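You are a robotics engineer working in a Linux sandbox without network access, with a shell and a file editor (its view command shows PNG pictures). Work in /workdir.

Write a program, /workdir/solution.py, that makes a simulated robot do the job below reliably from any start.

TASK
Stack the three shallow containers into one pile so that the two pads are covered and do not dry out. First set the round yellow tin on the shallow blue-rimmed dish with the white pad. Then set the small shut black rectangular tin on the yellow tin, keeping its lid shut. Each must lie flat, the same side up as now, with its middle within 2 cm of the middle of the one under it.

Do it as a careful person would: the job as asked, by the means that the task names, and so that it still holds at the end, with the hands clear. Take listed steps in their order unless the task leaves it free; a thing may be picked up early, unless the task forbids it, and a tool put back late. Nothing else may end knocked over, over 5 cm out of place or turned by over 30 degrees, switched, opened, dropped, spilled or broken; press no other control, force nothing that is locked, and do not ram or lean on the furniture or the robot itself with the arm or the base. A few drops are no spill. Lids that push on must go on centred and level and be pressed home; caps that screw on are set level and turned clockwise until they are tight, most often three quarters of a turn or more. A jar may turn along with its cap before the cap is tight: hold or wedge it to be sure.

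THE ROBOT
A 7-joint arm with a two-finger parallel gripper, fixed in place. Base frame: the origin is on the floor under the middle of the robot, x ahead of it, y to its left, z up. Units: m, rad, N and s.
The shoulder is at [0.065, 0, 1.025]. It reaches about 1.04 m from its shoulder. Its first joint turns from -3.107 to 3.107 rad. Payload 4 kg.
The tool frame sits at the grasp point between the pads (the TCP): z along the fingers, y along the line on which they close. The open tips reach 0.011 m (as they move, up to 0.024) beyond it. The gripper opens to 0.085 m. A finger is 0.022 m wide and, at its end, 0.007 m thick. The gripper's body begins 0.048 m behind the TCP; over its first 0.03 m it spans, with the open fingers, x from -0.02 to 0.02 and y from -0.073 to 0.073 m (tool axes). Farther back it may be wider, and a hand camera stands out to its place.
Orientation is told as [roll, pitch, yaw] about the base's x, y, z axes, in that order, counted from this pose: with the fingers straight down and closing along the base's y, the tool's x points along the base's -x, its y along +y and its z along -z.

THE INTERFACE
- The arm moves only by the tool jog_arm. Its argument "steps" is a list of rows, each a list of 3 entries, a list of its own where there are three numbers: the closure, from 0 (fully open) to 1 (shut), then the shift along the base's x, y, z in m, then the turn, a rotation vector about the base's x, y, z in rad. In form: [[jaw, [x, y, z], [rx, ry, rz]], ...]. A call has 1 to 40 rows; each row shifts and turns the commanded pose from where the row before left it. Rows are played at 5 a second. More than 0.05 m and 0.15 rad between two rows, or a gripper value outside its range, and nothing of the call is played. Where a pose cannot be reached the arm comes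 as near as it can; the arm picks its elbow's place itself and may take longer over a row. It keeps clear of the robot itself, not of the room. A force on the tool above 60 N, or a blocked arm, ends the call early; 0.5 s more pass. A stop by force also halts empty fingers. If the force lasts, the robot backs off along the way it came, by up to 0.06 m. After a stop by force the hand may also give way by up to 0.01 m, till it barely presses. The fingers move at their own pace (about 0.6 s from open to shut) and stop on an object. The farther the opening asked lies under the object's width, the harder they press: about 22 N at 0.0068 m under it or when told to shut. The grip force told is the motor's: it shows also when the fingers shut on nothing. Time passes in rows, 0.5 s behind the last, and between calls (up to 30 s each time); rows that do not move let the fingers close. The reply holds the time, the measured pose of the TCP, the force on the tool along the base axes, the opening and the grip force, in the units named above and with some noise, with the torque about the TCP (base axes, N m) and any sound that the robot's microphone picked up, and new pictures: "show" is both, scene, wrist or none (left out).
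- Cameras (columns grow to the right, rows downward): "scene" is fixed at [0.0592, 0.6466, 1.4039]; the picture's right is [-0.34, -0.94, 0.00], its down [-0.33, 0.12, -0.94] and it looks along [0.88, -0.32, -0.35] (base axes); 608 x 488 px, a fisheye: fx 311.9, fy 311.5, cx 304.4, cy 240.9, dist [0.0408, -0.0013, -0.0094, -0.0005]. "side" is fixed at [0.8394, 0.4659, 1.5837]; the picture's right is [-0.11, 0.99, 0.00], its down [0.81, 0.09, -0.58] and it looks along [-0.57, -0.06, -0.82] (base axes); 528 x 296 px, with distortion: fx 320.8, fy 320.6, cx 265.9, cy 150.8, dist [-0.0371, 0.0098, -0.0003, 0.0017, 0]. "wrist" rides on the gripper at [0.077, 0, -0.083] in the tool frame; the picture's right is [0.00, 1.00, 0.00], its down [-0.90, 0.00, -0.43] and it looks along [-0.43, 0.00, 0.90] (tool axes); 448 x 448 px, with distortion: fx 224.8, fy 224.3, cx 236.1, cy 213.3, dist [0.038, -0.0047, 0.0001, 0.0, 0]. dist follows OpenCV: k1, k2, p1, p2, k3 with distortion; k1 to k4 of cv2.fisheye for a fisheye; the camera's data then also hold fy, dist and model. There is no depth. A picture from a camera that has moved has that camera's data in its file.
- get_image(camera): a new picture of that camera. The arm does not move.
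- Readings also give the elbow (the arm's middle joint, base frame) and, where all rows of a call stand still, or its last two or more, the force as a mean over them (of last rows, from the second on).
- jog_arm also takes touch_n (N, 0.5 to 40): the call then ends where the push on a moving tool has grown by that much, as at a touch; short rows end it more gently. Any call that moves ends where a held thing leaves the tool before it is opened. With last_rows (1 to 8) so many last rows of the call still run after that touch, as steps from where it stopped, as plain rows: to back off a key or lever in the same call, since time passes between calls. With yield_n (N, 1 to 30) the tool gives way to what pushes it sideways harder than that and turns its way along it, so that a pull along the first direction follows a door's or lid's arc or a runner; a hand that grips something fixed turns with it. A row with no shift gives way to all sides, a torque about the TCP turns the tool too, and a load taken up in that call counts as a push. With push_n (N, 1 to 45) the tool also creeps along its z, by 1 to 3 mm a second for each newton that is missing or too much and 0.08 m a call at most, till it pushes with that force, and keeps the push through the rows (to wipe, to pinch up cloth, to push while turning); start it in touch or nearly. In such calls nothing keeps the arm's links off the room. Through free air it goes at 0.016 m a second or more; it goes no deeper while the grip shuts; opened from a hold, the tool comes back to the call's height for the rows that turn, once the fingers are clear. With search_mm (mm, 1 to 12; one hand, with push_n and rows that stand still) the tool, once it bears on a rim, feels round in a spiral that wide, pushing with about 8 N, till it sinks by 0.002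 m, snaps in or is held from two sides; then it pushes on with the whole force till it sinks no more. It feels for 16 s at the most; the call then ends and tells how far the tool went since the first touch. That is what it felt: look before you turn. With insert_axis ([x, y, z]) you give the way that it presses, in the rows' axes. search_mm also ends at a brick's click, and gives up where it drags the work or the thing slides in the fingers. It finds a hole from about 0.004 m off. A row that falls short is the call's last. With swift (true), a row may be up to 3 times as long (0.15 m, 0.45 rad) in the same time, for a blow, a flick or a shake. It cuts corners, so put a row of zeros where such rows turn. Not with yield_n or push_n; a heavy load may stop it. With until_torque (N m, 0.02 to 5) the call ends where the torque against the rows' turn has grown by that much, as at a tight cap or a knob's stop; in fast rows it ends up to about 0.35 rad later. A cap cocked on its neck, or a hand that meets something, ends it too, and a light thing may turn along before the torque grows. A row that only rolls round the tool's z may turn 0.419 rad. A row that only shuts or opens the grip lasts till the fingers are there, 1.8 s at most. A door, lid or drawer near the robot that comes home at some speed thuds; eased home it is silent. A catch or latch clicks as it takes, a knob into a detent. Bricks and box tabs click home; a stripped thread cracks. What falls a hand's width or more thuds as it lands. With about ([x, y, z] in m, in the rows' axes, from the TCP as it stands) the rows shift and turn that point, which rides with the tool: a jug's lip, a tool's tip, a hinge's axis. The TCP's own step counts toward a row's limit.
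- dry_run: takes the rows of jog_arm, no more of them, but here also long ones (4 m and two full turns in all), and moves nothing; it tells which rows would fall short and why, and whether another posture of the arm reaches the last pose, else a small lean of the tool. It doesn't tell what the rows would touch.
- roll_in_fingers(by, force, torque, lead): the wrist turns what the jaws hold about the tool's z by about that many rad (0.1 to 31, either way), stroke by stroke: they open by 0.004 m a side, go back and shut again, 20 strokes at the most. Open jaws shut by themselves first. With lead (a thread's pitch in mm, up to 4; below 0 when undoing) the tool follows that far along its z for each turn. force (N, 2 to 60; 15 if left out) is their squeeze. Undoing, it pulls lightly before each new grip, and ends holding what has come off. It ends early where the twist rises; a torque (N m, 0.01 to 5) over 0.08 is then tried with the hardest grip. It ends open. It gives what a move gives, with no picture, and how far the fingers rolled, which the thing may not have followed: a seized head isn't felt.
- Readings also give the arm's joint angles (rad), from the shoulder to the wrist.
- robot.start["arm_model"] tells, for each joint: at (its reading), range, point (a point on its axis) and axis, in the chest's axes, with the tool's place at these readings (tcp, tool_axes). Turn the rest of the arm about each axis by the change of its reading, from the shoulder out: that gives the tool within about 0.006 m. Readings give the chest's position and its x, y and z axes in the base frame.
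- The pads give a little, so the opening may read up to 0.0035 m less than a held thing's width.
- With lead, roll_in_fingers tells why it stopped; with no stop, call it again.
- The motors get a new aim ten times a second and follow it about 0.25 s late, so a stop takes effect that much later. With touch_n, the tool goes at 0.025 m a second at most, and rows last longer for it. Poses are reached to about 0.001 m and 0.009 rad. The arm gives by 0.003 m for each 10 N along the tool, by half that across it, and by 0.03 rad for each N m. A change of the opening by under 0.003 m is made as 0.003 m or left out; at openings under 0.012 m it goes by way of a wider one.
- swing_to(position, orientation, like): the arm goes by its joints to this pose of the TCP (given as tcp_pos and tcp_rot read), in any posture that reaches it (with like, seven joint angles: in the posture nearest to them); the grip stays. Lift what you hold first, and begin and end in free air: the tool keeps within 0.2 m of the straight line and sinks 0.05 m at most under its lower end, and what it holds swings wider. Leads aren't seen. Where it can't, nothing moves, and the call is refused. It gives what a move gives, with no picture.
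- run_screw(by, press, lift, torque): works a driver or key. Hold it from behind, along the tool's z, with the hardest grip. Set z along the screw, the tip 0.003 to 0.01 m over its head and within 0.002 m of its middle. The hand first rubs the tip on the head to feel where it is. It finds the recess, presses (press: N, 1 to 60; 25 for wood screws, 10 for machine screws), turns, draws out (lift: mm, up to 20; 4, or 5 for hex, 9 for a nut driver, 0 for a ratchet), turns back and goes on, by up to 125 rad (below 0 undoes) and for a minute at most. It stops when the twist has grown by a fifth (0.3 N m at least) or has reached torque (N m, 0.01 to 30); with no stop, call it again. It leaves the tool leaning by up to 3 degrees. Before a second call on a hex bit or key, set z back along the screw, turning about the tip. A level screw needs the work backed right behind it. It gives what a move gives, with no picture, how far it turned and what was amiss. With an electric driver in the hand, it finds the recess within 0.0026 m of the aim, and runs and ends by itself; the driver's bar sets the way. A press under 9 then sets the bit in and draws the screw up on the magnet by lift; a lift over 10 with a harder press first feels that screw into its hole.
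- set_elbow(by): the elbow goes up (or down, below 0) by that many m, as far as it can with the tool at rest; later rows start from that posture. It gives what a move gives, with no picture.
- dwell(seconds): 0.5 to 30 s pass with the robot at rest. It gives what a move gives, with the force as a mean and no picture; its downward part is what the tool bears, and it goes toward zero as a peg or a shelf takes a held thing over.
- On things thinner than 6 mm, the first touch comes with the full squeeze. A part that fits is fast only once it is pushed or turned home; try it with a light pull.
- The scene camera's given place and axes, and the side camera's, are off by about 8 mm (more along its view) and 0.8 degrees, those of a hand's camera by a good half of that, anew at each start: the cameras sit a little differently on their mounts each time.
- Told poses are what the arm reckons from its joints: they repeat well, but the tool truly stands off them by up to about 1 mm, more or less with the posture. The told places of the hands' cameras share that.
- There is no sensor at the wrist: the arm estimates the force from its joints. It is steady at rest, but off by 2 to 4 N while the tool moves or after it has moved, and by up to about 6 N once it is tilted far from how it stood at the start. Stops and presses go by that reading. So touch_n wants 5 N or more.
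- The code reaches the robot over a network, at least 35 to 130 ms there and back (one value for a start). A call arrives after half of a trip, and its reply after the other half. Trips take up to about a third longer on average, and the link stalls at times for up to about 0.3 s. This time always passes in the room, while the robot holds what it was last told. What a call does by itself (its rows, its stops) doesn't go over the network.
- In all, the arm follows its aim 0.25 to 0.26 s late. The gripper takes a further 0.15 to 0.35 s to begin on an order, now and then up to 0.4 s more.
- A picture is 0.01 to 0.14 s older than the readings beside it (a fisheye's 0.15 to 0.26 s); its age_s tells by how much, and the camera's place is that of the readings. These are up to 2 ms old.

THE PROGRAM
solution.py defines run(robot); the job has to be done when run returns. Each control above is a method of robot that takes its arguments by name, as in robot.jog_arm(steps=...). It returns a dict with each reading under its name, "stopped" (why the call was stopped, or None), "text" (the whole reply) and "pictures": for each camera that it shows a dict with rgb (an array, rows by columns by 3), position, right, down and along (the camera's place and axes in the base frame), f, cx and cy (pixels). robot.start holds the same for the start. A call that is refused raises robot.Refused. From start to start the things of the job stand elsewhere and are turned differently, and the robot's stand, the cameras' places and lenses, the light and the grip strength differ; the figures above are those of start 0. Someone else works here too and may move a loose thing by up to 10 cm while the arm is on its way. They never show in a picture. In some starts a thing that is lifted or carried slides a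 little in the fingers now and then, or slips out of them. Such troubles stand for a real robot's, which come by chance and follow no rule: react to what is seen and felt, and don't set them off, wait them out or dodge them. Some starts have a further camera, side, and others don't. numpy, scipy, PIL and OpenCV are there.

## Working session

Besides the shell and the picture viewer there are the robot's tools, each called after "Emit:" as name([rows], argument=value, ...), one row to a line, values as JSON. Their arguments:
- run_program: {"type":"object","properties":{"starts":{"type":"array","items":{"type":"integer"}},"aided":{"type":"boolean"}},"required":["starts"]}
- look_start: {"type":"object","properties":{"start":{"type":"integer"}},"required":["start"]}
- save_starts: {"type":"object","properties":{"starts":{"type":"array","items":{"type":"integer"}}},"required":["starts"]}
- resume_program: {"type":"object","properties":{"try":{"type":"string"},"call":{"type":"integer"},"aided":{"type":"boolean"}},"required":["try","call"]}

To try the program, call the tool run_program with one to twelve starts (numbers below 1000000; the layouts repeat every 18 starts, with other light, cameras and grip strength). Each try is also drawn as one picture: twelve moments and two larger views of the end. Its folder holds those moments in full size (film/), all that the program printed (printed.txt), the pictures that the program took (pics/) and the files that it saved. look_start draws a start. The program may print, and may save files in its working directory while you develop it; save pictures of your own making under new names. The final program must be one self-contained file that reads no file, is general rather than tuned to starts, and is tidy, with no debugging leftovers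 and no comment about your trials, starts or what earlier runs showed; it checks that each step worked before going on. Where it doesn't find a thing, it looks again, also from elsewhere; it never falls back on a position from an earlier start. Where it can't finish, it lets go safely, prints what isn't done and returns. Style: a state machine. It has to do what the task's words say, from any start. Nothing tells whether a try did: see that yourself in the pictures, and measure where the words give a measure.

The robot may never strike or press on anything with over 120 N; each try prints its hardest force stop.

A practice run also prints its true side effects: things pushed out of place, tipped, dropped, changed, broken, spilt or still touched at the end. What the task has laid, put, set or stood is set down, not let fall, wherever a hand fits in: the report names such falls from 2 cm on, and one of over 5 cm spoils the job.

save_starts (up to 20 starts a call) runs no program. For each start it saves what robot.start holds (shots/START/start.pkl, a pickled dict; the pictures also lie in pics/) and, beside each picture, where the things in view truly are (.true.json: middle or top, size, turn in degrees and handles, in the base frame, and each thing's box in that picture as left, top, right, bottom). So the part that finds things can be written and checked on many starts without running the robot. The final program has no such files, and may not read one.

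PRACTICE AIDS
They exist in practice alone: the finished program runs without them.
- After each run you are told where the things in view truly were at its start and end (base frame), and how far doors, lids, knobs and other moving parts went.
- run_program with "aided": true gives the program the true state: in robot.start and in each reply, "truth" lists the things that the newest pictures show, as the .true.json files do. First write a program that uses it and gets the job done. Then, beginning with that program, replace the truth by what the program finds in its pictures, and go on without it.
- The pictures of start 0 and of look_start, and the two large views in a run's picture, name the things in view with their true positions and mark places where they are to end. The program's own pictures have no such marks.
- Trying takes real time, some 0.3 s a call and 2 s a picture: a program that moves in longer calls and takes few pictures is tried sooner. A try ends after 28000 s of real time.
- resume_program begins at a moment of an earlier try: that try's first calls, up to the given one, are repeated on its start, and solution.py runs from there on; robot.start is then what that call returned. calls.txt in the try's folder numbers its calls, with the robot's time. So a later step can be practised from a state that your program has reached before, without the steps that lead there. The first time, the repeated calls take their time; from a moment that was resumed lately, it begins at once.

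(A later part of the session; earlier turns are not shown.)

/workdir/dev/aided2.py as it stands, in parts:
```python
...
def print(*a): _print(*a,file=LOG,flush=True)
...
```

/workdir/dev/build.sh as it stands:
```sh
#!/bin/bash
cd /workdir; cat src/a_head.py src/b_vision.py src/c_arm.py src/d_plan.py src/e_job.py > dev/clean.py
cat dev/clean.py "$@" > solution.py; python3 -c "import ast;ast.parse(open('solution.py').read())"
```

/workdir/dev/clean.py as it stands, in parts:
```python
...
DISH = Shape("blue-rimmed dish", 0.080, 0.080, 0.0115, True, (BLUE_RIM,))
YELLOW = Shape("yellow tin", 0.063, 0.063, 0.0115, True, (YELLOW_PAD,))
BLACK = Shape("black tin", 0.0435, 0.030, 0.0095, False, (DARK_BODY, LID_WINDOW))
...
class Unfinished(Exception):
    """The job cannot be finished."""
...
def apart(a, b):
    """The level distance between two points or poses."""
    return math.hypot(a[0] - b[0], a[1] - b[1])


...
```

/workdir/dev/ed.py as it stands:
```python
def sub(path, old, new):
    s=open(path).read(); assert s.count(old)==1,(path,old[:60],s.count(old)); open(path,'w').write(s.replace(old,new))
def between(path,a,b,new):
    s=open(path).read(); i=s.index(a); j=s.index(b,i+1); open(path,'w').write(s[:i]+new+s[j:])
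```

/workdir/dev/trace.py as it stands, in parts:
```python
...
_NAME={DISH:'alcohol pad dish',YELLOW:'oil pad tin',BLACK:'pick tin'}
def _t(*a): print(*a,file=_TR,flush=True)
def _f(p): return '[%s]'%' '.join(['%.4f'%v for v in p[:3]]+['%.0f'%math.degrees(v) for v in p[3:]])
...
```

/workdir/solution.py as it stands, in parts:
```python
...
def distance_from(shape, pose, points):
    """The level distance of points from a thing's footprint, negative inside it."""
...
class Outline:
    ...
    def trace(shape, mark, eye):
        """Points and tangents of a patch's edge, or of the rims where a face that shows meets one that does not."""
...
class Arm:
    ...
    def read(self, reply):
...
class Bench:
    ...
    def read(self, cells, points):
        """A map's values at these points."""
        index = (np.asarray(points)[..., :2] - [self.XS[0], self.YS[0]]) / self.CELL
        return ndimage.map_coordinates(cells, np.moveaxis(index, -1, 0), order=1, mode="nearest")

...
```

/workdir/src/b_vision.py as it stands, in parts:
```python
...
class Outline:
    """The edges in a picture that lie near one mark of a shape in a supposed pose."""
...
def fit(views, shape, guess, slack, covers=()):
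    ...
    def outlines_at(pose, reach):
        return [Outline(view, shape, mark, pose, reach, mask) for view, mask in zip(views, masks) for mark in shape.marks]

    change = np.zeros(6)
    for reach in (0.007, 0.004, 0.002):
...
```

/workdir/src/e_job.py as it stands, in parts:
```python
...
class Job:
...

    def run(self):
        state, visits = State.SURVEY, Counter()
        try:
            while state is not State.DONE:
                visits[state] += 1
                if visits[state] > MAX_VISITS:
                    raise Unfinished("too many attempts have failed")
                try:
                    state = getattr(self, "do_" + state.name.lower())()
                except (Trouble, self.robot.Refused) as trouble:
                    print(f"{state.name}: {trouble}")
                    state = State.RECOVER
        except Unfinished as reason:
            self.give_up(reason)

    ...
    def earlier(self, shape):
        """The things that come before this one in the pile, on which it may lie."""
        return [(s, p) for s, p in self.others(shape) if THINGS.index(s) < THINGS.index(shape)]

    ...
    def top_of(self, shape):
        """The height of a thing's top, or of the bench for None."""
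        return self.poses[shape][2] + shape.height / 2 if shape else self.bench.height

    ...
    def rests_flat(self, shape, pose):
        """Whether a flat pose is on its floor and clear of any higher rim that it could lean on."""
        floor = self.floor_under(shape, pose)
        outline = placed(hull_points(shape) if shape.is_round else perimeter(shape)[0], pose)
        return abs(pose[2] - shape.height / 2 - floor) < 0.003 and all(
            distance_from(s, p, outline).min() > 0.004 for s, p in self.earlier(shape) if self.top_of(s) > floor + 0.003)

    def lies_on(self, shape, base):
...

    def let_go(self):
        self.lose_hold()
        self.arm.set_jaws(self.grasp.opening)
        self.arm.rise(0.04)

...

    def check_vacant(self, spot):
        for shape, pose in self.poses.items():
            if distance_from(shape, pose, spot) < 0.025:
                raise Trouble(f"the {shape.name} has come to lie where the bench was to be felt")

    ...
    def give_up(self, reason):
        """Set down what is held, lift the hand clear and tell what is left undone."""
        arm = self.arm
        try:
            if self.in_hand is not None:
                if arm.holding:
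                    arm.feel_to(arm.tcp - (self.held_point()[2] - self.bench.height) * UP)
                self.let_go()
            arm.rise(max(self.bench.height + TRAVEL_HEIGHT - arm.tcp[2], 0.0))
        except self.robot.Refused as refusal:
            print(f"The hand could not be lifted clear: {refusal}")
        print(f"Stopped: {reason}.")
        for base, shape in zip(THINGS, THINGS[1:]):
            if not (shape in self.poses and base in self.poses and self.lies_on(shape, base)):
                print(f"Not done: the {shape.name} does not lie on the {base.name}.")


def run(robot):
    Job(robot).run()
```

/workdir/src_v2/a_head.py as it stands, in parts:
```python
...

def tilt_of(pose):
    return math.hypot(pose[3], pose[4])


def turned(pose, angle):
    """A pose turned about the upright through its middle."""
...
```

```bash
cd /workdir && python3 - <<'E'
import sys; sys.path.insert(0,'dev')
from ed import *
sub('src/a_head.py','''def tilt_of(pose):
    return math.hypot(pose[3], pose[4])


''','')
sub('dev/trace.py',"def _t(*a):","def tilt_of(pose): return math.hypot(pose[3], pose[4])\ndef _t(*a):")
E
dev/build.sh; awk 'length>120{print FILENAME": "FNR": "length}' src/*.py; python3 - <<'E'
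import ast,re,collections
s=open('/workdir/solution.py').read(); t=ast.parse(s)
names=set()
for n in ast.walk(t):
    if isinstance(n,(ast.FunctionDef,ast.ClassDef)): names.add(n.name)
    if isinstance(n,ast.Name) and isinstance(n.ctx,ast.Store): names.add(n.id)
    if isinstance(n,ast.Attribute) and isinstance(n.ctx,ast.Store): names.add(n.attr)
    if isinstance(n,ast.arg): names.add(n.arg)
    if isinstance(n,ast.alias): names.add(n.asname or n.name)
print([n for n in names if len(re.findall(r'\b%s\b'%re.escape(n),s))<2])
for f in ast.walk(t):
    if isinstance(f,ast.FunctionDef):
        st={n.id for n in ast.walk(f) if isinstance(n,ast.Name) and isinstance(n.ctx,ast.Store)}|{a.arg for a in f.args.args}
        ld={n.id for n in ast.walk(f) if isinstance(n,ast.Name) and isinstance(n.ctx,ast.Load)}
        if st-ld-{'_','self'}: print(f.name,st-ld)
print(len(s.split('\n')), re.findall(r'open\(|truth|start \d|trial',s))
E
grep -n "^$" -A2 solution.py | awk -F'[-:]' 'NF' | head -0; python3 - <<'E'
import re
s=open('/workdir/solution.py').read()
print([s[:m.start()].count('\n') for m in re.finditer(r'\n{4,}',s)], [s[:m.start()].count('\n') for m in re.finditer(r'[^\n]\n\n?(def |class |@dataclass|# -----)',s)])
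E
cat dev/build.sh
```

```text
src/b_vision.py: 210: 122
src/e_job.py: 79: 121
['do_park', 'do_feel_lid', 'do_feel_bench', 'do_verify', 'do_recover', 'do_lift', 'do_nudge', 'do_assess', 'do_survey', 'do_grasp', 'do_set_down', 'do_calibrate', 'do_carry', 'do_approach']
1224 []
[] [44, 52, 82, 132, 189, 381, 443, 514, 582, 692]
#!/bin/bash
cd /workdir; cat src/a_head.py src/b_vision.py src/c_arm.py src/d_plan.py src/e_job.py > dev/clean.py
cat dev/clean.py "$@" > solution.py; python3 -c "import ast;ast.parse(open('solution.py').read())"
```

```bash
cd /workdir && python3 - <<'E'
import sys; sys.path.insert(0,'dev')
from ed import *
sub('src/b_vision.py','''        return [Outline(view, shape, mark, pose, reach, mask) for view, mask in zip(views, masks) for mark in shape.marks]
''','''        return [Outline(view, shape, mark, pose, reach, mask)
                for view, mask in zip(views, masks) for mark in shape.marks]
''')
sub('src/e_job.py','''        return abs(pose[2] - shape.height / 2 - floor) < 0.003 and all(
            distance_from(s, p, outline).min() > 0.004 for s, p in self.earlier(shape) if self.top_of(s) > floor + 0.003)
''','''        higher = [(s, p) for s, p in self.earlier(shape) if self.top_of(s) > floor + 0.003]
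        clear = all(distance_from(s, p, outline).min() > 0.004 for s, p in higher)
        return clear and abs(pose[2] - shape.height / 2 - floor) < 0.003
''')
sub('src/e_job.py','''    def run(self):
        state, visits''','''    def run(self):
        """Run the state machine: each state's do_ method acts, checks its work and names the next state."""
        state, visits''')
sub('src/e_job.py','''    def check_vacant(self, spot):
''','''    def check_vacant(self, spot):
        """Make sure that what is felt at this spot is the bench."""
''')
sub('src/e_job.py','''    def let_go(self):
''','''    def let_go(self):
        """Open the jaws and lift them off the thing."""
''')
E
dev/build.sh; awk 'length>120{print FILENAME": "FNR": "length}' solution.py; grep -n "#" solution.py | cut -c1-140; sed -n '/def do_carry/,/def spot_pile/p' solution.py
```

```text
21:# The robot (m). Tool axes: x toward the camera, y between the pads, z along the fingers.
24:EASY_SPAN = 0.70            # shoulder to wrist with the elbow still well bent
28:CAMERA_LEAN = 0.44          # the tool's lean at which the camera looks straight down
29:NEAREST_EYE = 0.45          # a camera nearer to the shoulder than this folds the elbow too far
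34:# The job (m).
35:USUAL_BENCH_HEIGHT = 0.85   # a first guess; the height is then seen and felt
36:CENTRED = 0.012             # counts as centred, with room to spare inside the 2 cm
37:CLEARANCE = 0.012           # between a carried thing and what it is to lie on
38:TRAVEL_HEIGHT = 0.095       # of the empty hand's TCP over the bench
39:GATE = 0.085                # how far short of its goal a carried thing waits for a look
40:SQUEEZE = 0.010             # how far under a thing's width the jaws are told to close
41:TOUCH = 6.0                 # N
42:MAX_VISITS = 40             # of any one state
48:    colour: str             # the colour map in which it stands out
49:    contrast: float         # the least step of that map across it
50:    patch: tuple = None     # length and width
72:THINGS = (DISH, YELLOW, BLACK)      # the pile, from the bottom up
83:# ---------------------------------------------------------------- geometry
133:# A thing's pose is [x, y, z of its middle, tilt about x, tilt about y, yaw].
190:# ---------------------------------------------------------------- seeing
385:    visible: float          # the share of the outline that is in view
386:    support: float          # the share of that which has an edge where it should
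445:# ---------------------------------------------------------------- the arm
460:        # The heading is counted on with the last joint, so that turns never cross its stop.
516:# ---------------------------------------------------------------- planning
589:    width: float            # of the thing between the pads
590:    opening: float          # on the way down
611:        on_lid_lip = width < shape.length      # the lid juts out on a long side, where a pad may drag it open
694:# ---------------------------------------------------------------- the job
697:    SURVEY = auto()         # find the three things
698:    FEEL_BENCH = auto()     # touch a bare spot to learn the bench's height
699:    CALIBRATE = auto()      # learn how the camera sits on the hand
700:    ASSESS = auto()         # see how the things lie and choose the next move
701:    APPROACH = auto()       # bring the open fingers over the thing to be moved
702:    NUDGE = auto()          # push it a little aside if they have no room
705:    CARRY = auto()          # bring it over the thing that it is to lie on
706:    PARK = auto()           # or else to a bare spot of the bench
708:    RECOVER = auto()        # get clear after a step has failed
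709:    FEEL_LID = auto()       # touch the pile's top: is all flat and the lid shut?
710:    VERIFY = auto()         # measure the finished pile
721:        self.poses = {}             # where each thing was last seen
722:        self.doubtful = set()       # things to look at again before their poses are relied on
723:        self.load = None            # the thing being moved
724:        self.base = None            # the thing it is to lie on; None for the bench
727:        self.in_hand = None         # while it is held: its middle in the tool's axes
728:        self.as_taken = None        # and its pose when the jaws closed
746:    # ---- what is known
781:    # ---- looking
834:        enough = 0.55 if shape is DISH else 0.7     # a tin that fits less well may be leaning
921:    # ---- holding
983:    # ---- the states
1085:        self.failed_grasps.append(grasp)        # until it holds
1188:            top += FINGER_WIDTH / 2 * way(heading)      # leaning fingers touch with their near edge
    def do_carry(self):
        base = self.base
        for _ in range(8):
            goal = np.append(self.poses[base][:2], self.carry_height())
            here = np.append(self.held_point()[:2], goal[2])
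            if apart(here, goal) > GATE + 0.025:
                others = [(s, p) for s, p in self.others(self.load) if apart(p, goal) > 0.03]
                path = plan_path(here, goal, GATE, others, self.bench, self.reach())
                arrival = math.atan2(goal[1] - path[-1, 1], goal[0] - path[-1, 0])
                heading = bearing(goal) + np.clip(wrap(arrival - bearing(goal)), -0.9, 0.9)
                view = self.take_along([here, *path], heading)
            elif apart(goal, SHOULDER) > self.reach():
                break
            else:
                view = self.take_along([here, goal], self.arm.heading)
            if not self.spot_pile(view) and not self.look_round():
                break
            if apart(self.held_point(), self.poses[base]) < 0.003:
                return State.SET_DOWN
        print(f"CARRY: the {base.name} has to be looked at with a free hand")
        self.doubtful.add(base)
        return State.PARK

    def spot_pile(self, view):
```

```bash
cd /workdir && grep -l "do_park" runs/*/trace.txt; cat > dev/park.py <<'E'

# ======== development: force the parking path once per thing, and stop while holding at the end
_sp0=Job.spot_pile; _blind={YELLOW:4,BLACK:4}
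def _spb(self,view):
    if _blind[self.load]>0: _blind[self.load]-=1; return False
    return _sp0(self,view)
Job.spot_pile=_spb
_sd=Job.do_set_down
def _sdd(self):
    if self.load is BLACK and self.base and apart(self.poses[DISH],(0.436,0.362))<0.12 and self.poses[DISH][1]<0.38: raise Unfinished("test of giving up")
    return _sd(self)
Job.do_set_down=_sdd
E
dev/build.sh dev/trace.py dev/park.py
```

```text
runs/005_start8/trace.txt
```

Emit:
run_program(starts=[10,11,0], aided=true)

```text
start 10: the program ran to its end; ended at 203 s after 79 calls; force stops 0; side effects: none; picture: runs/016_start10/film.png
truly, at the start (base frame, m): oil pad tin middle [0.378, 0.561, 0.856], turned 97.0 degrees; alcohol pad dish middle [0.73, 0.343, 0.856], turned -15.0 degrees; pick tin middle [0.716, 0.181, 0.854], turned 72.0 degrees
truly, at the end (base frame, m): oil pad tin middle [0.73, 0.344, 0.867], turned 18.0 degrees; alcohol pad dish middle [0.73, 0.343, 0.856], turned -15.0 degrees; pick tin middle [0.731, 0.343, 0.877], turned 159.0 degrees; pick tin lid middle [0.731, 0.344, 0.883], turned to -0.0 degrees (shut 0.0, open 120.0); gold control knob middle [0.719, 0.486, 0.857], turned -45.0 degrees; guitar pick middle [0.846, 0.351, 0.851], turned -35.0 degrees; guitar pick middle [0.896, 0.301, 0.851], turned 85.0 degrees; gold control knob middle [0.548, 0.651, 0.857], turned -45.0 degrees; gold control knob middle [0.537, 0.693, 0.857], turned -45.0 degrees; vibrato arm middle [0.837, 0.667, 0.942], turned to 0.0 degrees (shut 0.0, open 130.0); earth braid middle [0.756, 0.716, 0.918]; tone link middle [0.671, 0.739, 0.905]; bridge tone pot shaft middle [0.726, 0.737, 0.929], turned to 205.0 degrees (shut 0.0, open 300.0); bridge tone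 pot middle [0.731, 0.738, 0.913], turned -83.0 degrees; vibrato rocker middle [0.84, 0.696, 0.925], turned to -0.0 degrees (shut -2.0, open 12.0); bridge link middle [0.754, 0.741, 0.913]
truly, parts that move: pick tin lid turns from 0 (shut) to 120 (open) degrees: -0 at the start, -0 to -0 on the way, -0 at the end; vibrato arm turns from 0 (shut) to 130 (open) degrees: 0 at the start, 0 to 0 on the way, 0 at the end; neck tone pot shaft turns from 0 (shut) to 300 (open) degrees: 95 at the start, 95 to 95 on the way, 95 at the end; bridge tone pot shaft turns from 0 (shut) to 300 (open) degrees: 205 at the start, 205 to 205 on the way, 205 at the end; vibrato rocker turns from -2 (shut) to 12 (open) degrees: -0 at the start, -0 to -0 on the way, -0 at the end
CARRY: the blue-rimmed dish has to be looked at with a free hand
CARRY: the yellow tin has to be looked at with a free hand
Done: yellow tin 1 mm off centre, black tin 1 mm off centre

start 11: the program ran to its end; ended at 195 s after 74 calls; force stops 0; side effects: none; picture: runs/016_start11/film.png
truly, at the start (base frame, m): oil pad tin middle [0.189, 0.692, 0.856], turned 112.0 degrees; alcohol pad dish middle [0.436, 0.362, 0.856], turned 145.0 degrees; pick tin middle [0.677, 0.274, 0.854], turned -156.0 degrees; pick tin lid middle [0.676, 0.274, 0.86], turned to -0.0 degrees (shut 0.0, open 120.0); gold control knob middle [0.684, 0.451, 0.857], turned -45.0 degrees
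truly, at the end (base frame, m): oil pad tin middle [0.434, 0.358, 0.867], turned 84.0 degrees; alcohol pad dish middle [0.436, 0.362, 0.856], turned 145.0 degrees; pick tin middle [0.434, 0.358, 0.877], turned -174.0 degrees; pick tin lid middle [0.434, 0.358, 0.883], turned to 0.0 degrees (shut 0.0, open 120.0); gold control knob middle [0.684, 0.451, 0.857], turned -45.0 degrees; gold control knob middle [0.513, 0.615, 0.857], turned -45.0 degrees; gold control knob middle [0.502, 0.658, 0.857], turned -45.0 degrees; gold control knob middle [0.463, 0.718, 0.857], turned -45.0 degrees; guitar pick middle [0.811, 0.316, 0.851], turned -35.0 degrees; tone link middle [0.636, 0.703, 0.905]; neck tone pot middle [0.625, 0.735, 0.914], turned -73.0 degrees; bridge tone pot middle [0.696, 0.703, 0.913], turned -83.0 degrees; earth braid middle [0.72, 0.681, 0.918]; polishing cloth middle [0.658, 0.749, 0.9], its own corners [[0.549, 0.793, 0.852], [0.683, 0.584, 0.901], [0.78, 0.749, 0.901], [0.638, 0.881, 0.901]], 95% lying open; guitar pick middle [0.861, 0.265, 0.851], turned 85.0 degrees
truly, parts that move: pick tin lid turns from 0 (shut) to 120 (open) degrees: -0 at the start, -0 to 0.1 on the way, 0 at the end; meter key slides from 0 (shut) to 2 (open) mm: -0 at the start, -0 to -0 on the way, -0 at the end; scale key slides from 0 (shut) to 2 (open) mm: -0 at the start, -0 to -0 on the way, -0 at the end; vibrato arm turns from 0 (shut) to 130 (open) degrees: 0 at the start, 0 to 0 on the way, 0 at the end; vibrato rocker turns from -2 (shut) to 12 (open) degrees: -0 at the start, -0 to -0 on the way, -0 at the end
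CARRY: the blue-rimmed dish has to be looked at with a free hand
CARRY: the yellow tin has to be looked at with a free hand
Stopped: test of giving up.

start 0: the program ran to its end; ended at 194 s after 79 calls; force stops 0; side effects: none; picture: runs/016_start0/film.png
truly, at the start (base frame, m): oil pad tin middle [0.478, 0.546, 0.856], turned 153.0 degrees; alcohol pad dish middle [0.517, 0.436, 0.856], turned 152.0 degrees; pick tin middle [0.598, 0.509, 0.854], turned 69.0 degrees
truly, at the end (base frame, m): oil pad tin middle [0.517, 0.437, 0.867], turned 93.0 degrees; alcohol pad dish middle [0.518, 0.436, 0.856], turned 152.0 degrees; pick tin middle [0.517, 0.436, 0.877], turned -175.0 degrees; pick tin lid middle [0.517, 0.437, 0.883], turned to -0.0 degrees (shut 0.0, open 120.0); gold control knob middle [0.584, 0.615, 0.857], turned -45.0 degrees; gold control knob middle [0.572, 0.658, 0.857], turned -45.0 degrees; gold control knob middle [0.534, 0.718, 0.857], turned -45.0 degrees; tone link middle [0.706, 0.703, 0.905]; neck tone pot middle [0.696, 0.735, 0.914], turned -73.0 degrees; bridge tone pot middle [0.766, 0.703, 0.913], turned -83.0 degrees; polishing cloth middle [0.728, 0.749, 0.9], its own corners [[0.62, 0.793, 0.852], [0.754, 0.584, 0.901], [0.851, 0.749, 0.901], [0.709, 0.881, 0.901]], 95% lying open; felt oil dauber middle [0.41, 0.806, 0.877], turned -10.0 degrees; bridge volume pot middle [0.804, 0.718, 0.941], turned -41.0 degrees; hex rod middle [0.746, 0.762, 0.904], turned -116.0 degrees; vibrato arm middle [0.872, 0.631, 0.942], turned to 0.0 degrees (shut 0.0, open 130.0); output jack middle [0.683, 0.81, 0.909], turned -47.0 degrees
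truly, parts that move: pick tin lid turns from 0 (shut) to 120 (open) degrees: -0 at the start, -0 to 0.2 on the way, -0 at the end; vibrato arm turns from 0 (shut) to 130 (open) degrees: 0 at the start, 0 to 0 on the way, 0 at the end; meter key slides from 0 (shut) to 2 (open) mm: -0 at the start, -0 to -0 on the way, -0 at the end; vibrato rocker turns from -2 (shut) to 12 (open) degrees: -0 at the start, -0 to -0 on the way, -0 at the end
CARRY: the blue-rimmed dish has to be looked at with a free hand
CARRY: the yellow tin has to be looked at with a free hand
Done: yellow tin 1 mm off centre, black tin 1 mm off centre
```

```bash
cd /workdir && python3 - <<'E'
import sys; sys.path.insert(0,'dev')
from ed import *
sub('src/e_job.py','''                print(f"Not done: the {shape.name} does not lie on the {base.name}.")
''','''                print(f"Not done: the {shape.name} does not lie on the {base.name}.")
        print("Not done: the last check that the pile is flat, centred and shut.")
''')
E
dev/build.sh; cmp solution.py dev/clean.py && md5sum solution.py && tail -22 solution.py
```

```text
aec8bc9a9c61bdb5c7f6d8d435002cfe  solution.py
        return State.DONE

    def give_up(self, reason):
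        """Set down what is held, lift the hand clear and tell what is left undone."""
        arm = self.arm
        try:
            if self.in_hand is not None:
                if arm.holding:
                    arm.feel_to(arm.tcp - (self.held_point()[2] - self.bench.height) * UP)
                self.let_go()
            arm.rise(max(self.bench.height + TRAVEL_HEIGHT - arm.tcp[2], 0.0))
        except self.robot.Refused as refusal:
            print(f"The hand could not be lifted clear: {refusal}")
        print(f"Stopped: {reason}.")
        for base, shape in zip(THINGS, THINGS[1:]):
            if not (shape in self.poses and base in self.poses and self.lies_on(shape, base)):
                print(f"Not done: the {shape.name} does not lie on the {base.name}.")
        print("Not done: the last check that the pile is flat, centred and shut.")


def run(robot):
    Job(robot).run()
```

Emit:
run_program(starts=[1008,1009,1010,1011,1012,1013,1014,1015,1016,1017,1018,1019])

```text
start 1008: the program ran to its end; ended at 112 s after 50 calls; force stops 0; side effects: none; picture: runs/017_start1008/film.png
truly, at the start (base frame, m): oil pad tin middle [0.478, 0.546, 0.856], turned 153.0 degrees; alcohol pad dish middle [0.517, 0.436, 0.856], turned 152.0 degrees; pick tin middle [0.598, 0.509, 0.854], turned 69.0 degrees; pick tin lid middle [0.599, 0.509, 0.86], turned to -0.0 degrees (shut 0.0, open 120.0); gold control knob middle [0.754, 0.451, 0.857], turned -45.0 degrees; gold control knob middle [0.584, 0.615, 0.857], turned -45.0 degrees
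truly, at the end (base frame, m): oil pad tin middle [0.517, 0.435, 0.867], turned 151.0 degrees; alcohol pad dish middle [0.518, 0.436, 0.856], turned 152.0 degrees; pick tin middle [0.518, 0.434, 0.877], turned 69.0 degrees; pick tin lid middle [0.519, 0.434, 0.883], turned to -0.0 degrees (shut 0.0, open 120.0); gold control knob middle [0.584, 0.615, 0.857], turned -45.0 degrees; gold control knob middle [0.572, 0.658, 0.857], turned -45.0 degrees; gold control knob middle [0.754, 0.451, 0.857], turned -45.0 degrees; gold control knob middle [0.534, 0.718, 0.857], turned -45.0 degrees; tone link middle [0.706, 0.703, 0.905]; neck tone pot middle [0.696, 0.735, 0.914], turned -73.0 degrees; bridge tone pot middle [0.766, 0.703, 0.913], turned -83.0 degrees; earth braid middle [0.791, 0.681, 0.918]; polishing cloth middle [0.728, 0.749, 0.9], its own corners [[0.62, 0.793, 0.852], [0.754, 0.584, 0.901], [0.851, 0.749, 0.901], [0.709, 0.881, 0.901]], 95% lying open; bridge link middle [0.79, 0.706, 0.913]; felt oil dauber middle [0.41, 0.806, 0.877], turned -10.0 degrees; bridge volume pot middle [0.804, 0.718, 0.941], turned -41.0 degrees
truly, parts that move: pick tin lid turns from 0 (shut) to 120 (open) degrees: -0 at the start, -0 to 0.4 on the way, -0 at the end
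Done: yellow tin 2 mm off centre, black tin 2 mm off centre

start 1009: the program ran to its end; ended at 140 s after 65 calls; force stops 0; side effects: none; picture: runs/017_start1009/film.png
truly, at the start (base frame, m): oil pad tin middle [0.465, 0.52, 0.856], turned -167.0 degrees; alcohol pad dish middle [0.548, 0.309, 0.856], turned -106.0 degrees; pick tin middle [0.485, 0.414, 0.854], turned -105.0 degrees; pick tin lid middle [0.484, 0.415, 0.86], turned to -0.0 degrees (shut 0.0, open 120.0)
truly, at the end (base frame, m): oil pad tin middle [0.548, 0.311, 0.867], turned 86.0 degrees; alcohol pad dish middle [0.548, 0.309, 0.856], turned -106.0 degrees; pick tin middle [0.547, 0.312, 0.877], turned -109.0 degrees; pick tin lid middle [0.547, 0.312, 0.883], turned to -0.0 degrees (shut 0.0, open 120.0); gold control knob middle [0.754, 0.45, 0.857], turned -45.0 degrees; gold control knob middle [0.584, 0.615, 0.857], turned -45.0 degrees; gold control knob middle [0.573, 0.658, 0.857], turned -45.0 degrees; gold control knob middle [0.534, 0.718, 0.857], turned -45.0 degrees; tone link middle [0.707, 0.703, 0.905]; neck tone pot shaft middle [0.686, 0.732, 0.932], turned to 95.0 degrees (shut 0.0, open 300.0); earth braid middle [0.791, 0.681, 0.918]
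truly, parts that move: pick tin lid turns from 0 (shut) to 120 (open) degrees: -0 at the start, -0 to -0 on the way, -0 at the end; neck tone pot shaft turns from 0 (shut) to 300 (open) degrees: 95 at the start, 95 to 95 on the way, 95 at the end; vibrato arm turns from 0 (shut) to 130 (open) degrees: 0 at the start, 0 to 0 on the way, 0 at the end
CARRY: stopped in row 12: the held thing left the tool; the commanded pose is now the measured one
LIFT: stopped in row 6: the held thing left the tool; the commanded pose is now the measured one
Done: yellow tin 2 mm off centre, black tin 1 mm off centre

start 1010: the program ran to its end; ended at 127 s after 49 calls; force stops 0; side effects: none; picture: runs/017_start1010/film.png
truly, at the start (base frame, m): oil pad tin middle [0.167, 0.71, 0.856], turned 85.0 degrees; alcohol pad dish middle [0.525, 0.205, 0.856], turned -81.0 degrees; pick tin middle [0.581, 0.094, 0.854], turned -60.0 degrees; pick tin lid middle [0.581, 0.093, 0.86], turned to -0.0 degrees (shut 0.0, open 120.0); gold control knob middle [0.648, 0.415, 0.857], turned -45.0 degrees; guitar pick middle [0.775, 0.28, 0.851], turned -35.0 degrees
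truly, at the end (base frame, m): oil pad tin middle [0.524, 0.208, 0.867], turned -27.0 degrees; alcohol pad dish middle [0.525, 0.205, 0.856], turned -81.0 degrees; pick tin middle [0.524, 0.205, 0.877], turned -15.0 degrees; pick tin lid middle [0.524, 0.205, 0.883], turned to -0.0 degrees (shut 0.0, open 120.0); gold control knob middle [0.648, 0.415, 0.857], turned -45.0 degrees; guitar pick middle [0.775, 0.28, 0.851], turned -35.0 degrees; guitar pick middle [0.825, 0.23, 0.851], turned 85.0 degrees; gold control knob middle [0.478, 0.58, 0.857], turned -45.0 degrees; guitar pick middle [0.934, 0.257, 0.853], turned 155.0 degrees; gold control knob middle [0.466, 0.622, 0.857], turned -45.0 degrees
truly, parts that move: pick tin lid turns from 0 (shut) to 120 (open) degrees: -0 at the start, -0 to -0 on the way, -0 at the end; neck tone pot shaft turns from 0 (shut) to 300 (open) degrees: 95 at the start, 95 to 95 on the way, 95 at the end; scale platform slides from -1 (shut) to 3 (open) mm: -0 at the start, -0 to -0 on the way, -0 at the end; bridge tone pot shaft turns from 0 (shut) to 300 (open) degrees: 205 at the start, 205 to 205 on the way, 205 at the end; vibrato arm turns from 0 (shut) to 130 (open) degrees: 0 at the start, 0 to 0 on the way, 0 at the end
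Done: yellow tin 3 mm off centre, black tin 3 mm off centre

start 1011: the program ran to its end; ended at 136 s after 57 calls; force stops 0; side effects: none; picture: runs/017_start1011/film.png
truly, at the start (base frame, m): oil pad tin middle [0.356, 0.522, 0.856], turned 81.0 degrees; alcohol pad dish middle [0.546, 0.424, 0.856], turned 30.0 degrees; pick tin middle [0.701, 0.13, 0.854], turned -160.0 degrees
truly, at the end (base frame, m): oil pad tin middle [0.547, 0.425, 0.867], turned 14.0 degrees; alcohol pad dish middle [0.546, 0.425, 0.856], turned 30.0 degrees; pick tin middle [0.547, 0.425, 0.877], turned 2.0 degrees; pick tin lid middle [0.547, 0.424, 0.883], turned to -0.0 degrees (shut 0.0, open 120.0); gold control knob middle [0.548, 0.651, 0.857], turned -45.0 degrees; gold control knob middle [0.537, 0.693, 0.857], turned -45.0 degrees; gold control knob middle [0.719, 0.486, 0.857], turned -45.0 degrees; gold control knob middle [0.498, 0.753, 0.857], turned -45.0 degrees; tone link middle [0.671, 0.739, 0.905]; neck tone pot shaft middle [0.65, 0.767, 0.932], turned to 95.0 degrees (shut 0.0, open 300.0); neck tone pot middle [0.661, 0.77, 0.914], turned -73.0 degrees; felt oil dauber middle [0.374, 0.842, 0.877], turned -10.0 degrees; guitar pick middle [0.846, 0.351, 0.851], turned -35.0 degrees; bridge tone pot middle [0.731, 0.738, 0.913], turned -83.0 degrees; earth braid middle [0.756, 0.716, 0.918]; polishing cloth middle [0.693, 0.784, 0.9], its own corners [[0.584, 0.828, 0.852], [0.719, 0.619, 0.901], [0.815, 0.784, 0.901], [0.673, 0.916, 0.901]], 95% lying open
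truly, parts that move: pick tin lid turns from 0 (shut) to 120 (open) degrees: -0 at the start, -0 to 2.7 on the way, -0 at the end; neck tone pot shaft turns from 0 (shut) to 300 (open) degrees: 95 at the start, 95 to 95 on the way, 95 at the end; vibrato arm turns from 0 (shut) to 130 (open) degrees: 0 at the start, 0 to 0 on the way, 0 at the end
LIFT: stopped in row 5: the held thing left the tool; the commanded pose is now the measured one
Done: yellow tin 1 mm off centre, black tin 1 mm off centre

start 1012: the program ran to its end; ended at 143 s after 58 calls; force stops 0; side effects: none; picture: runs/017_start1012/film.png
truly, at the start (base frame, m): oil pad tin middle [0.307, 0.699, 0.856], turned 172.0 degrees; alcohol pad dish middle [0.447, 0.424, 0.856], turned -91.0 degrees; pick tin middle [0.646, 0.204, 0.854], turned 69.0 degrees
truly, at the end (base frame, m): oil pad tin middle [0.446, 0.425, 0.867], turned 54.0 degrees; alcohol pad dish middle [0.447, 0.424, 0.856], turned -91.0 degrees; pick tin middle [0.447, 0.424, 0.877], turned -170.0 degrees; pick tin lid middle [0.447, 0.424, 0.883], turned to -0.0 degrees (shut 0.0, open 120.0); gold control knob middle [0.648, 0.486, 0.857], turned -45.0 degrees; gold control knob middle [0.478, 0.651, 0.857], turned -45.0 degrees; gold control knob middle [0.466, 0.693, 0.857], turned -45.0 degrees; gold control knob middle [0.427, 0.753, 0.857], turned -45.0 degrees; tone link middle [0.6, 0.739, 0.905]; guitar pick middle [0.775, 0.351, 0.851], turned -35.0 degrees; neck tone pot middle [0.59, 0.77, 0.914], turned -73.0 degrees; earth braid middle [0.685, 0.716, 0.918]; bridge tone pot middle [0.66, 0.738, 0.913], turned -83.0 degrees; polishing cloth middle [0.622, 0.784, 0.9],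 its own corners [[0.513, 0.828, 0.852], [0.648, 0.619, 0.901], [0.744, 0.784, 0.901], [0.603, 0.916, 0.901]], 95% lying open; vibrato arm middle [0.766, 0.666, 0.942], turned to 0.0 degrees (shut 0.0, open 130.0); neck link middle [0.606, 0.794, 0.908]
truly, parts that move: pick tin lid turns from 0 (shut) to 120 (open) degrees: -0 at the start, -0 to -0 on the way, -0 at the end; vibrato arm turns from 0 (shut) to 130 (open) degrees: 0 at the start, 0 to 0 on the way, 0 at the end; meter key slides from 0 (shut) to 2 (open) mm: -0 at the start, -0 to -0 on the way, -0 at the end; vibrato rocker turns from -2 (shut) to 12 (open) degrees: -0 at the start, -0 to -0 on the way, -0 at the end
CARRY: stopped in row 15: the held thing left the tool; the commanded pose is now the measured one
Done: yellow tin 2 mm off centre, black tin 2 mm off centre

start 1013: the program ran to its end; ended at 125 s after 49 calls; force stops 0; side effects: none; picture: runs/017_start1013/film.png
truly, at the start (base frame, m): oil pad tin middle [0.211, 0.629, 0.856], turned -102.0 degrees; alcohol pad dish middle [0.423, 0.422, 0.856], turned -66.0 degrees; pick tin middle [0.769, 0.263, 0.854], turned 85.0 degrees
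truly, at the end (base frame, m): oil pad tin middle [0.422, 0.423, 0.867], turned 179.0 degrees; alcohol pad dish middle [0.423, 0.422, 0.856], turned -66.0 degrees; pick tin middle [0.422, 0.422, 0.877], turned -168.0 degrees; pick tin lid middle [0.422, 0.422, 0.883], turned to -0.0 degrees (shut 0.0, open 120.0); gold control knob middle [0.648, 0.486, 0.857], turned -45.0 degrees; gold control knob middle [0.478, 0.651, 0.857], turned -45.0 degrees; gold control knob middle [0.466, 0.693, 0.857], turned -45.0 degrees; gold control knob middle [0.427, 0.753, 0.857], turned -45.0 degrees; tone link middle [0.6, 0.739, 0.905]; guitar pick middle [0.775, 0.351, 0.851], turned -35.0 degrees; neck tone pot middle [0.59, 0.77, 0.914], turned -73.0 degrees; earth braid middle [0.685, 0.716, 0.918]; bridge tone pot middle [0.66, 0.738, 0.913], turned -83.0 degrees; polishing cloth middle [0.622, 0.784, 0.9], its own corners [[0.513, 0.828, 0.852], [0.648, 0.619, 0.901], [0.744, 0.784, 0.901], [0.603, 0.916, 0.901]], 95% lying open; neck link middle [0.606, 0.794, 0.908]; vibrato arm middle [0.766, 0.666, 0.942], turned to 0.0 degrees (shut 0.0, open 130.0)
truly, parts that move: pick tin lid turns from 0 (shut) to 120 (open) degrees: -0 at the start, -0 to -0 on the way, -0 at the end; vibrato arm turns from 0 (shut) to 130 (open) degrees: 0 at the start, 0 to 0 on the way, 0 at the end; meter key slides from 0 (shut) to 2 (open) mm: -0 at the start, -0 to -0 on the way, -0 at the end
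Done: yellow tin 2 mm off centre, black tin 1 mm off centre

start 1014: the program ran to its end; ended at 121 s after 49 calls; force stops 0; side effects: none; picture: runs/017_start1014/film.png
truly, at the start (base frame, m): oil pad tin middle [0.268, 0.512, 0.856], turned 2.0 degrees; alcohol pad dish middle [0.45, 0.492, 0.856], turned -22.0 degrees; pick tin middle [0.691, 0.26, 0.854], turned -38.0 degrees; pick tin lid middle [0.69, 0.259, 0.86], turned to -0.0 degrees (shut 0.0, open 120.0)
truly, at the end (base frame, m): oil pad tin middle [0.45, 0.493, 0.867], turned -66.0 degrees; alcohol pad dish middle [0.45, 0.492, 0.856], turned -22.0 degrees; pick tin middle [0.451, 0.493, 0.877], turned 13.0 degrees; pick tin lid middle [0.451, 0.493, 0.883], turned to -0.0 degrees (shut 0.0, open 120.0); gold control knob middle [0.442, 0.615, 0.857], turned -45.0 degrees; gold control knob middle [0.613, 0.451, 0.857], turned -45.0 degrees; gold control knob middle [0.431, 0.658, 0.857], turned -45.0 degrees; tone link middle [0.565, 0.703, 0.905]; neck tone pot shaft middle [0.544, 0.732, 0.932], turned to 95.0 degrees (shut 0.0, open 300.0); gold control knob middle [0.392, 0.718, 0.857], turned -45.0 degrees; neck tone pot middle [0.555, 0.735, 0.914], turned -73.0 degrees; bridge tone pot middle [0.625, 0.703, 0.913], turned -83.0 degrees; earth braid middle [0.65, 0.681, 0.918]; polishing cloth middle [0.587, 0.749, 0.9], its own corners [[0.478, 0.793, 0.852], [0.613, 0.584, 0.901], [0.709, 0.749, 0.901], [0.567, 0.881, 0.901]], 95% lying open; neck link middle [0.571, 0.759, 0.908]; bridge volume pot middle [0.663, 0.718, 0.941], turned -41.0 degrees
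truly, parts that move: pick tin lid turns from 0 (shut) to 120 (open) degrees: -0 at the start, -0 to -0 on the way, -0 at the end; vibrato arm turns from 0 (shut) to 130 (open) degrees: 0 at the start, 0 to 0 on the way, 0 at the end; neck tone pot shaft turns from 0 (shut) to 300 (open) degrees: 95 at the start, 95 to 95 on the way, 95 at the end; vibrato rocker turns from -2 (shut) to 12 (open) degrees: -0 at the start, -0 to -0 on the way, -0 at the end
Done: yellow tin 1 mm off centre, black tin 2 mm off centre

start 1015: the program ran to its end; ended at 115 s after 47 calls; force stops 0; side effects: none; picture: runs/017_start1015/film.png
truly, at the start (base frame, m): oil pad tin middle [0.423, 0.604, 0.856], turned 49.0 degrees; alcohol pad dish middle [0.506, 0.351, 0.856], turned 116.0 degrees; pick tin middle [0.418, 0.394, 0.854], turned -128.0 degrees; pick tin lid middle [0.417, 0.394, 0.86], turned to -0.0 degrees (shut 0.0, open 120.0)
truly, at the end (base frame, m): oil pad tin middle [0.506, 0.352, 0.867], turned -23.0 degrees; alcohol pad dish middle [0.506, 0.351, 0.856], turned 116.0 degrees; pick tin middle [0.505, 0.352, 0.877], turned -129.0 degrees; pick tin lid middle [0.504, 0.352, 0.883], turned to -0.0 degrees (shut 0.0, open 120.0); gold control knob middle [0.684, 0.451, 0.857], turned -45.0 degrees; gold control knob middle [0.513, 0.615, 0.857], turned -45.0 degrees; gold control knob middle [0.502, 0.658, 0.857], turned -45.0 degrees; guitar pick middle [0.811, 0.316, 0.851], turned -35.0 degrees; tone link middle [0.636, 0.703, 0.905]; gold control knob middle [0.463, 0.718, 0.857], turned -45.0 degrees; earth braid middle [0.72, 0.681, 0.918]; bridge tone pot shaft middle [0.69, 0.702, 0.929], turned to 205.0 degrees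 (shut 0.0, open 300.0); bridge tone pot middle [0.696, 0.703, 0.913], turned -83.0 degrees; neck tone pot middle [0.625, 0.735, 0.914], turned -73.0 degrees; vibrato arm middle [0.801, 0.631, 0.942], turned to 0.0 degrees (shut 0.0, open 130.0); bridge link middle [0.719, 0.706, 0.913]
truly, parts that move: pick tin lid turns from 0 (shut) to 120 (open) degrees: -0 at the start, -0 to -0 on the way, -0 at the end; bridge tone pot shaft turns from 0 (shut) to 300 (open) degrees: 205 at the start, 205 to 205 on the way, 205 at the end; vibrato arm turns from 0 (shut) to 130 (open) degrees: 0 at the start, 0 to 0 on the way, 0 at the end
Done: yellow tin 1 mm off centre, black tin 1 mm off centre

start 1016: the program ran to its end; ended at 114 s after 51 calls; force stops 0; side effects: none; picture: runs/017_start1016/film.png
truly, at the start (base frame, m): oil pad tin middle [0.337, 0.516, 0.856], turned -76.0 degrees; alcohol pad dish middle [0.404, 0.398, 0.856], turned 71.0 degrees; pick tin middle [0.506, 0.355, 0.854], turned -30.0 degrees; felt oil dauber middle [0.304, 0.771, 0.877], turned -10.0 degrees
truly, at the end (base frame, m): oil pad tin middle [0.403, 0.399, 0.867], turned -143.0 degrees; alcohol pad dish middle [0.404, 0.398, 0.856], turned 71.0 degrees; pick tin middle [0.404, 0.399, 0.877], turned 11.0 degrees; pick tin lid middle [0.404, 0.398, 0.883], turned to -0.0 degrees (shut 0.0, open 120.0); gold control knob middle [0.478, 0.58, 0.857], turned -45.0 degrees; gold control knob middle [0.466, 0.622, 0.857], turned -45.0 degrees; gold control knob middle [0.648, 0.415, 0.857], turned -45.0 degrees; gold control knob middle [0.428, 0.683, 0.857], turned -45.0 degrees; tone link middle [0.6, 0.668, 0.905]; neck tone pot middle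 [0.59, 0.7, 0.914], turned -73.0 degrees; bridge tone pot middle [0.66, 0.667, 0.913], turned -83.0 degrees; earth braid middle [0.685, 0.646, 0.918]; polishing cloth middle [0.622, 0.714, 0.9], its own corners [[0.513, 0.758, 0.852], [0.648, 0.548, 0.901], [0.744, 0.714, 0.901], [0.603, 0.846, 0.901]], 95% lying open; neck link middle [0.606, 0.723, 0.908]; bridge link middle [0.684, 0.67, 0.913]; felt oil dauber middle [0.304, 0.771, 0.877], turned -10.0 degrees
truly, parts that move: pick tin lid turns from 0 (shut) to 120 (open) degrees: -0 at the start, -0 to -0 on the way, -0 at the end; vibrato arm turns from 0 (shut) to 130 (open) degrees: 0 at the start, 0 to 0 on the way, 0 at the end
APPROACH: the yellow tin has been moved
Done: yellow tin 1 mm off centre, black tin 2 mm off centre

start 1017: the program ran to its end; ended at 142 s after 65 calls; force stops 0; side effects: none; picture: runs/017_start1017/film.png
truly, at the start (base frame, m): oil pad tin middle [0.413, 0.533, 0.856], turned 143.0 degrees; alcohol pad dish middle [0.511, 0.394, 0.856], turned 110.0 degrees; pick tin middle [0.764, 0.125, 0.854], turned 127.0 degrees; gold control knob middle [0.513, 0.615, 0.857], turned -45.0 degrees; gold control knob middle [0.684, 0.451, 0.857], turned -45.0 degrees; gold control knob middle [0.502, 0.658, 0.857], turned -45.0 degrees
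truly, at the end (base frame, m): oil pad tin middle [0.511, 0.395, 0.867], turned 42.0 degrees; alcohol pad dish middle [0.511, 0.394, 0.856], turned 110.0 degrees; pick tin middle [0.511, 0.394, 0.877], turned -177.0 degrees; pick tin lid middle [0.511, 0.394, 0.883], turned to -0.0 degrees (shut 0.0, open 120.0); gold control knob middle [0.684, 0.451, 0.857], turned -45.0 degrees; gold control knob middle [0.513, 0.615, 0.857], turned -45.0 degrees; guitar pick middle [0.811, 0.316, 0.851], turned -35.0 degrees; earth braid middle [0.72, 0.681, 0.918]; vibrato arm middle [0.801, 0.631, 0.942], turned to 0.0 degrees (shut 0.0, open 130.0); polishing cloth middle [0.658, 0.749, 0.9], its own corners [[0.549, 0.793, 0.852], [0.683, 0.584, 0.901], [0.78, 0.749, 0.901], [0.638, 0.881, 0.901]], 95% lying open; guitar pick middle [0.861, 0.265, 0.851], turned 85.0 degrees; vibrato rocker middle [0.804, 0.661, 0.925], turned to -0.0 degrees (shut -2.0, open 12.0)
truly, parts that move: pick tin lid turns from 0 (shut) to 120 (open) degrees: -0 at the start, -0 to 1.8 on the way, -0 at the end; vibrato arm turns from 0 (shut) to 130 (open) degrees: 0 at the start, 0 to 0 on the way, 0 at the end; vibrato rocker turns from -2 (shut) to 12 (open) degrees: -0 at the start, -0 to -0 on the way, -0 at the end
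LIFT: stopped in row 5: the held thing left the tool; the commanded pose is now the measured one
CARRY: stopped in row 9: the held thing left the tool; the commanded pose is now the measured one
Done: yellow tin 1 mm off centre, black tin 1 mm off centre

start 1018: the program ran to its end; ended at 183 s after 83 calls; force stops 0; side effects: none; picture: runs/017_start1018/film.png
truly, at the start (base frame, m): oil pad tin middle [0.378, 0.561, 0.856], turned 97.0 degrees; alcohol pad dish middle [0.73, 0.343, 0.856], turned -15.0 degrees; pick tin middle [0.716, 0.181, 0.854], turned 72.0 degrees
truly, at the end (base frame, m): oil pad tin middle [0.731, 0.344, 0.867], turned -45.0 degrees; alcohol pad dish middle [0.73, 0.343, 0.856], turned -15.0 degrees; pick tin middle [0.73, 0.343, 0.877], turned 159.0 degrees; pick tin lid middle [0.73, 0.344, 0.883], turned to -0.0 degrees (shut 0.0, open 120.0); gold control knob middle [0.719, 0.486, 0.857], turned -45.0 degrees; guitar pick middle [0.846, 0.351, 0.851], turned -35.0 degrees; guitar pick middle [0.896, 0.301, 0.851], turned 85.0 degrees; gold control knob middle [0.548, 0.651, 0.857], turned -45.0 degrees; gold control knob middle [0.537, 0.693, 0.857], turned -45.0 degrees; vibrato arm middle [0.837, 0.667, 0.942], turned to 0.0 degrees (shut 0.0, open 130.0); earth braid middle [0.756, 0.716, 0.918]; tone link middle [0.671, 0.739, 0.905]; bridge tone pot middle [0.731, 0.738, 0.913], turned -83.0 degrees; vibrato rocker middle [0.84, 0.696, 0.925], turned to -0.0 degrees (shut -2.0, open 12.0); bridge link middle [0.754, 0.741, 0.913]; neck tone pot shaft middle [0.65, 0.767, 0.932], turned to 95.0 degrees (shut 0.0, open 300.0)
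truly, parts that move: pick tin lid turns from 0 (shut) to 120 (open) degrees: -0 at the start, -0 to -0 on the way, -0 at the end; vibrato arm turns from 0 (shut) to 130 (open) degrees: 0 at the start, 0 to 0 on the way, 0 at the end; neck tone pot shaft turns from 0 (shut) to 300 (open) degrees: 95 at the start, 95 to 95 on the way, 95 at the end; vibrato rocker turns from -2 (shut) to 12 (open) degrees: -0 at the start, -0 to -0 on the way, -0 at the end
APPROACH: the yellow tin has been moved
CARRY: stopped in row 7: the held thing left the tool; the commanded pose is now the measured one
CARRY: stopped in row 6: the held thing left the tool; the commanded pose is now the measured one
CARRY: stopped in row 14: the held thing left the tool; the commanded pose is now the measured one
CARRY: stopped in row 11: the held thing left the tool; the commanded pose is now the measured one
Done: yellow tin 2 mm off centre, black tin 1 mm off centre

start 1019: the program ran to its end; ended at 123 s after 51 calls; force stops 0; side effects: none; picture: runs/017_start1019/film.png
truly, at the start (base frame, m): oil pad tin middle [0.189, 0.692, 0.856], turned 112.0 degrees; alcohol pad dish middle [0.436, 0.361, 0.856], turned 145.0 degrees; pick tin middle [0.677, 0.274, 0.854], turned -156.0 degrees; gold control knob middle [0.513, 0.615, 0.857], turned -45.0 degrees; gold control knob middle [0.502, 0.658, 0.857], turned -45.0 degrees; pick tin lid middle [0.676, 0.274, 0.86], turned to -0.0 degrees (shut 0.0, open 120.0)
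truly, at the end (base frame, m): oil pad tin middle [0.437, 0.363, 0.867], turned 26.0 degrees; alcohol pad dish middle [0.436, 0.361, 0.856], turned 145.0 degrees; pick tin middle [0.438, 0.363, 0.877], turned -174.0 degrees; pick tin lid middle [0.438, 0.363, 0.883], turned to -0.0 degrees (shut 0.0, open 120.0); gold control knob middle [0.684, 0.45, 0.857], turned -45.0 degrees; gold control knob middle [0.513, 0.615, 0.857], turned -45.0 degrees; gold control knob middle [0.502, 0.658, 0.857], turned -45.0 degrees; gold control knob middle [0.463, 0.718, 0.857], turned -45.0 degrees; guitar pick middle [0.811, 0.315, 0.851], turned -35.0 degrees; tone link middle [0.636, 0.703, 0.905]; neck tone pot middle [0.626, 0.735, 0.914], turned -73.0 degrees; earth braid middle [0.721, 0.681, 0.918]; bridge tone pot middle [0.696, 0.702, 0.913], turned -83.0 degrees; polishing cloth middle [0.658, 0.749, 0.9], its own corners [[0.549, 0.793, 0.852], [0.683, 0.583, 0.901], [0.78, 0.749, 0.901], [0.639, 0.881, 0.901]], 95% lying open
truly, parts that move: pick tin lid turns from 0 (shut) to 120 (open) degrees: -0 at the start, -0 to 0.1 on the way, -0 at the end; meter key slides from 0 (shut) to 2 (open) mm: -0 at the start, -0 to -0 on the way, -0 at the end; scale key slides from 0 (shut) to 2 (open) mm: -0 at the start, -0 to -0 on the way, -0 at the end; vibrato arm turns from 0 (shut) to 130 (open) degrees: 0 at the start, 0 to 0 on the way, 0 at the end; vibrato rocker turns from -2 (shut) to 12 (open) degrees: -0 at the start, -0 to -0 on the way, -0 at the end
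APPROACH: the yellow tin has been moved
Done: yellow tin 1 mm off centre, black tin 2 mm off centre
```

```bash
cd /workdir && md5sum solution.py && wc -l solution.py && ls runs | tail -20 && ls runs/017_start1018
```

```text
aec8bc9a9c61bdb5c7f6d8d435002cfe  solution.py
1229 solution.py
015_start62
015_start63
015_start64
015_start65
015_start66
016_start0
016_start10
016_start11
017_start1008
017_start1009
017_start1010
017_start1011
017_start1012
017_start1013
017_start1014
017_start1015
017_start1016
017_start1017
017_start1018
017_start1019
calls.txt
film
film.png
pics
printed.txt
solution.py
```

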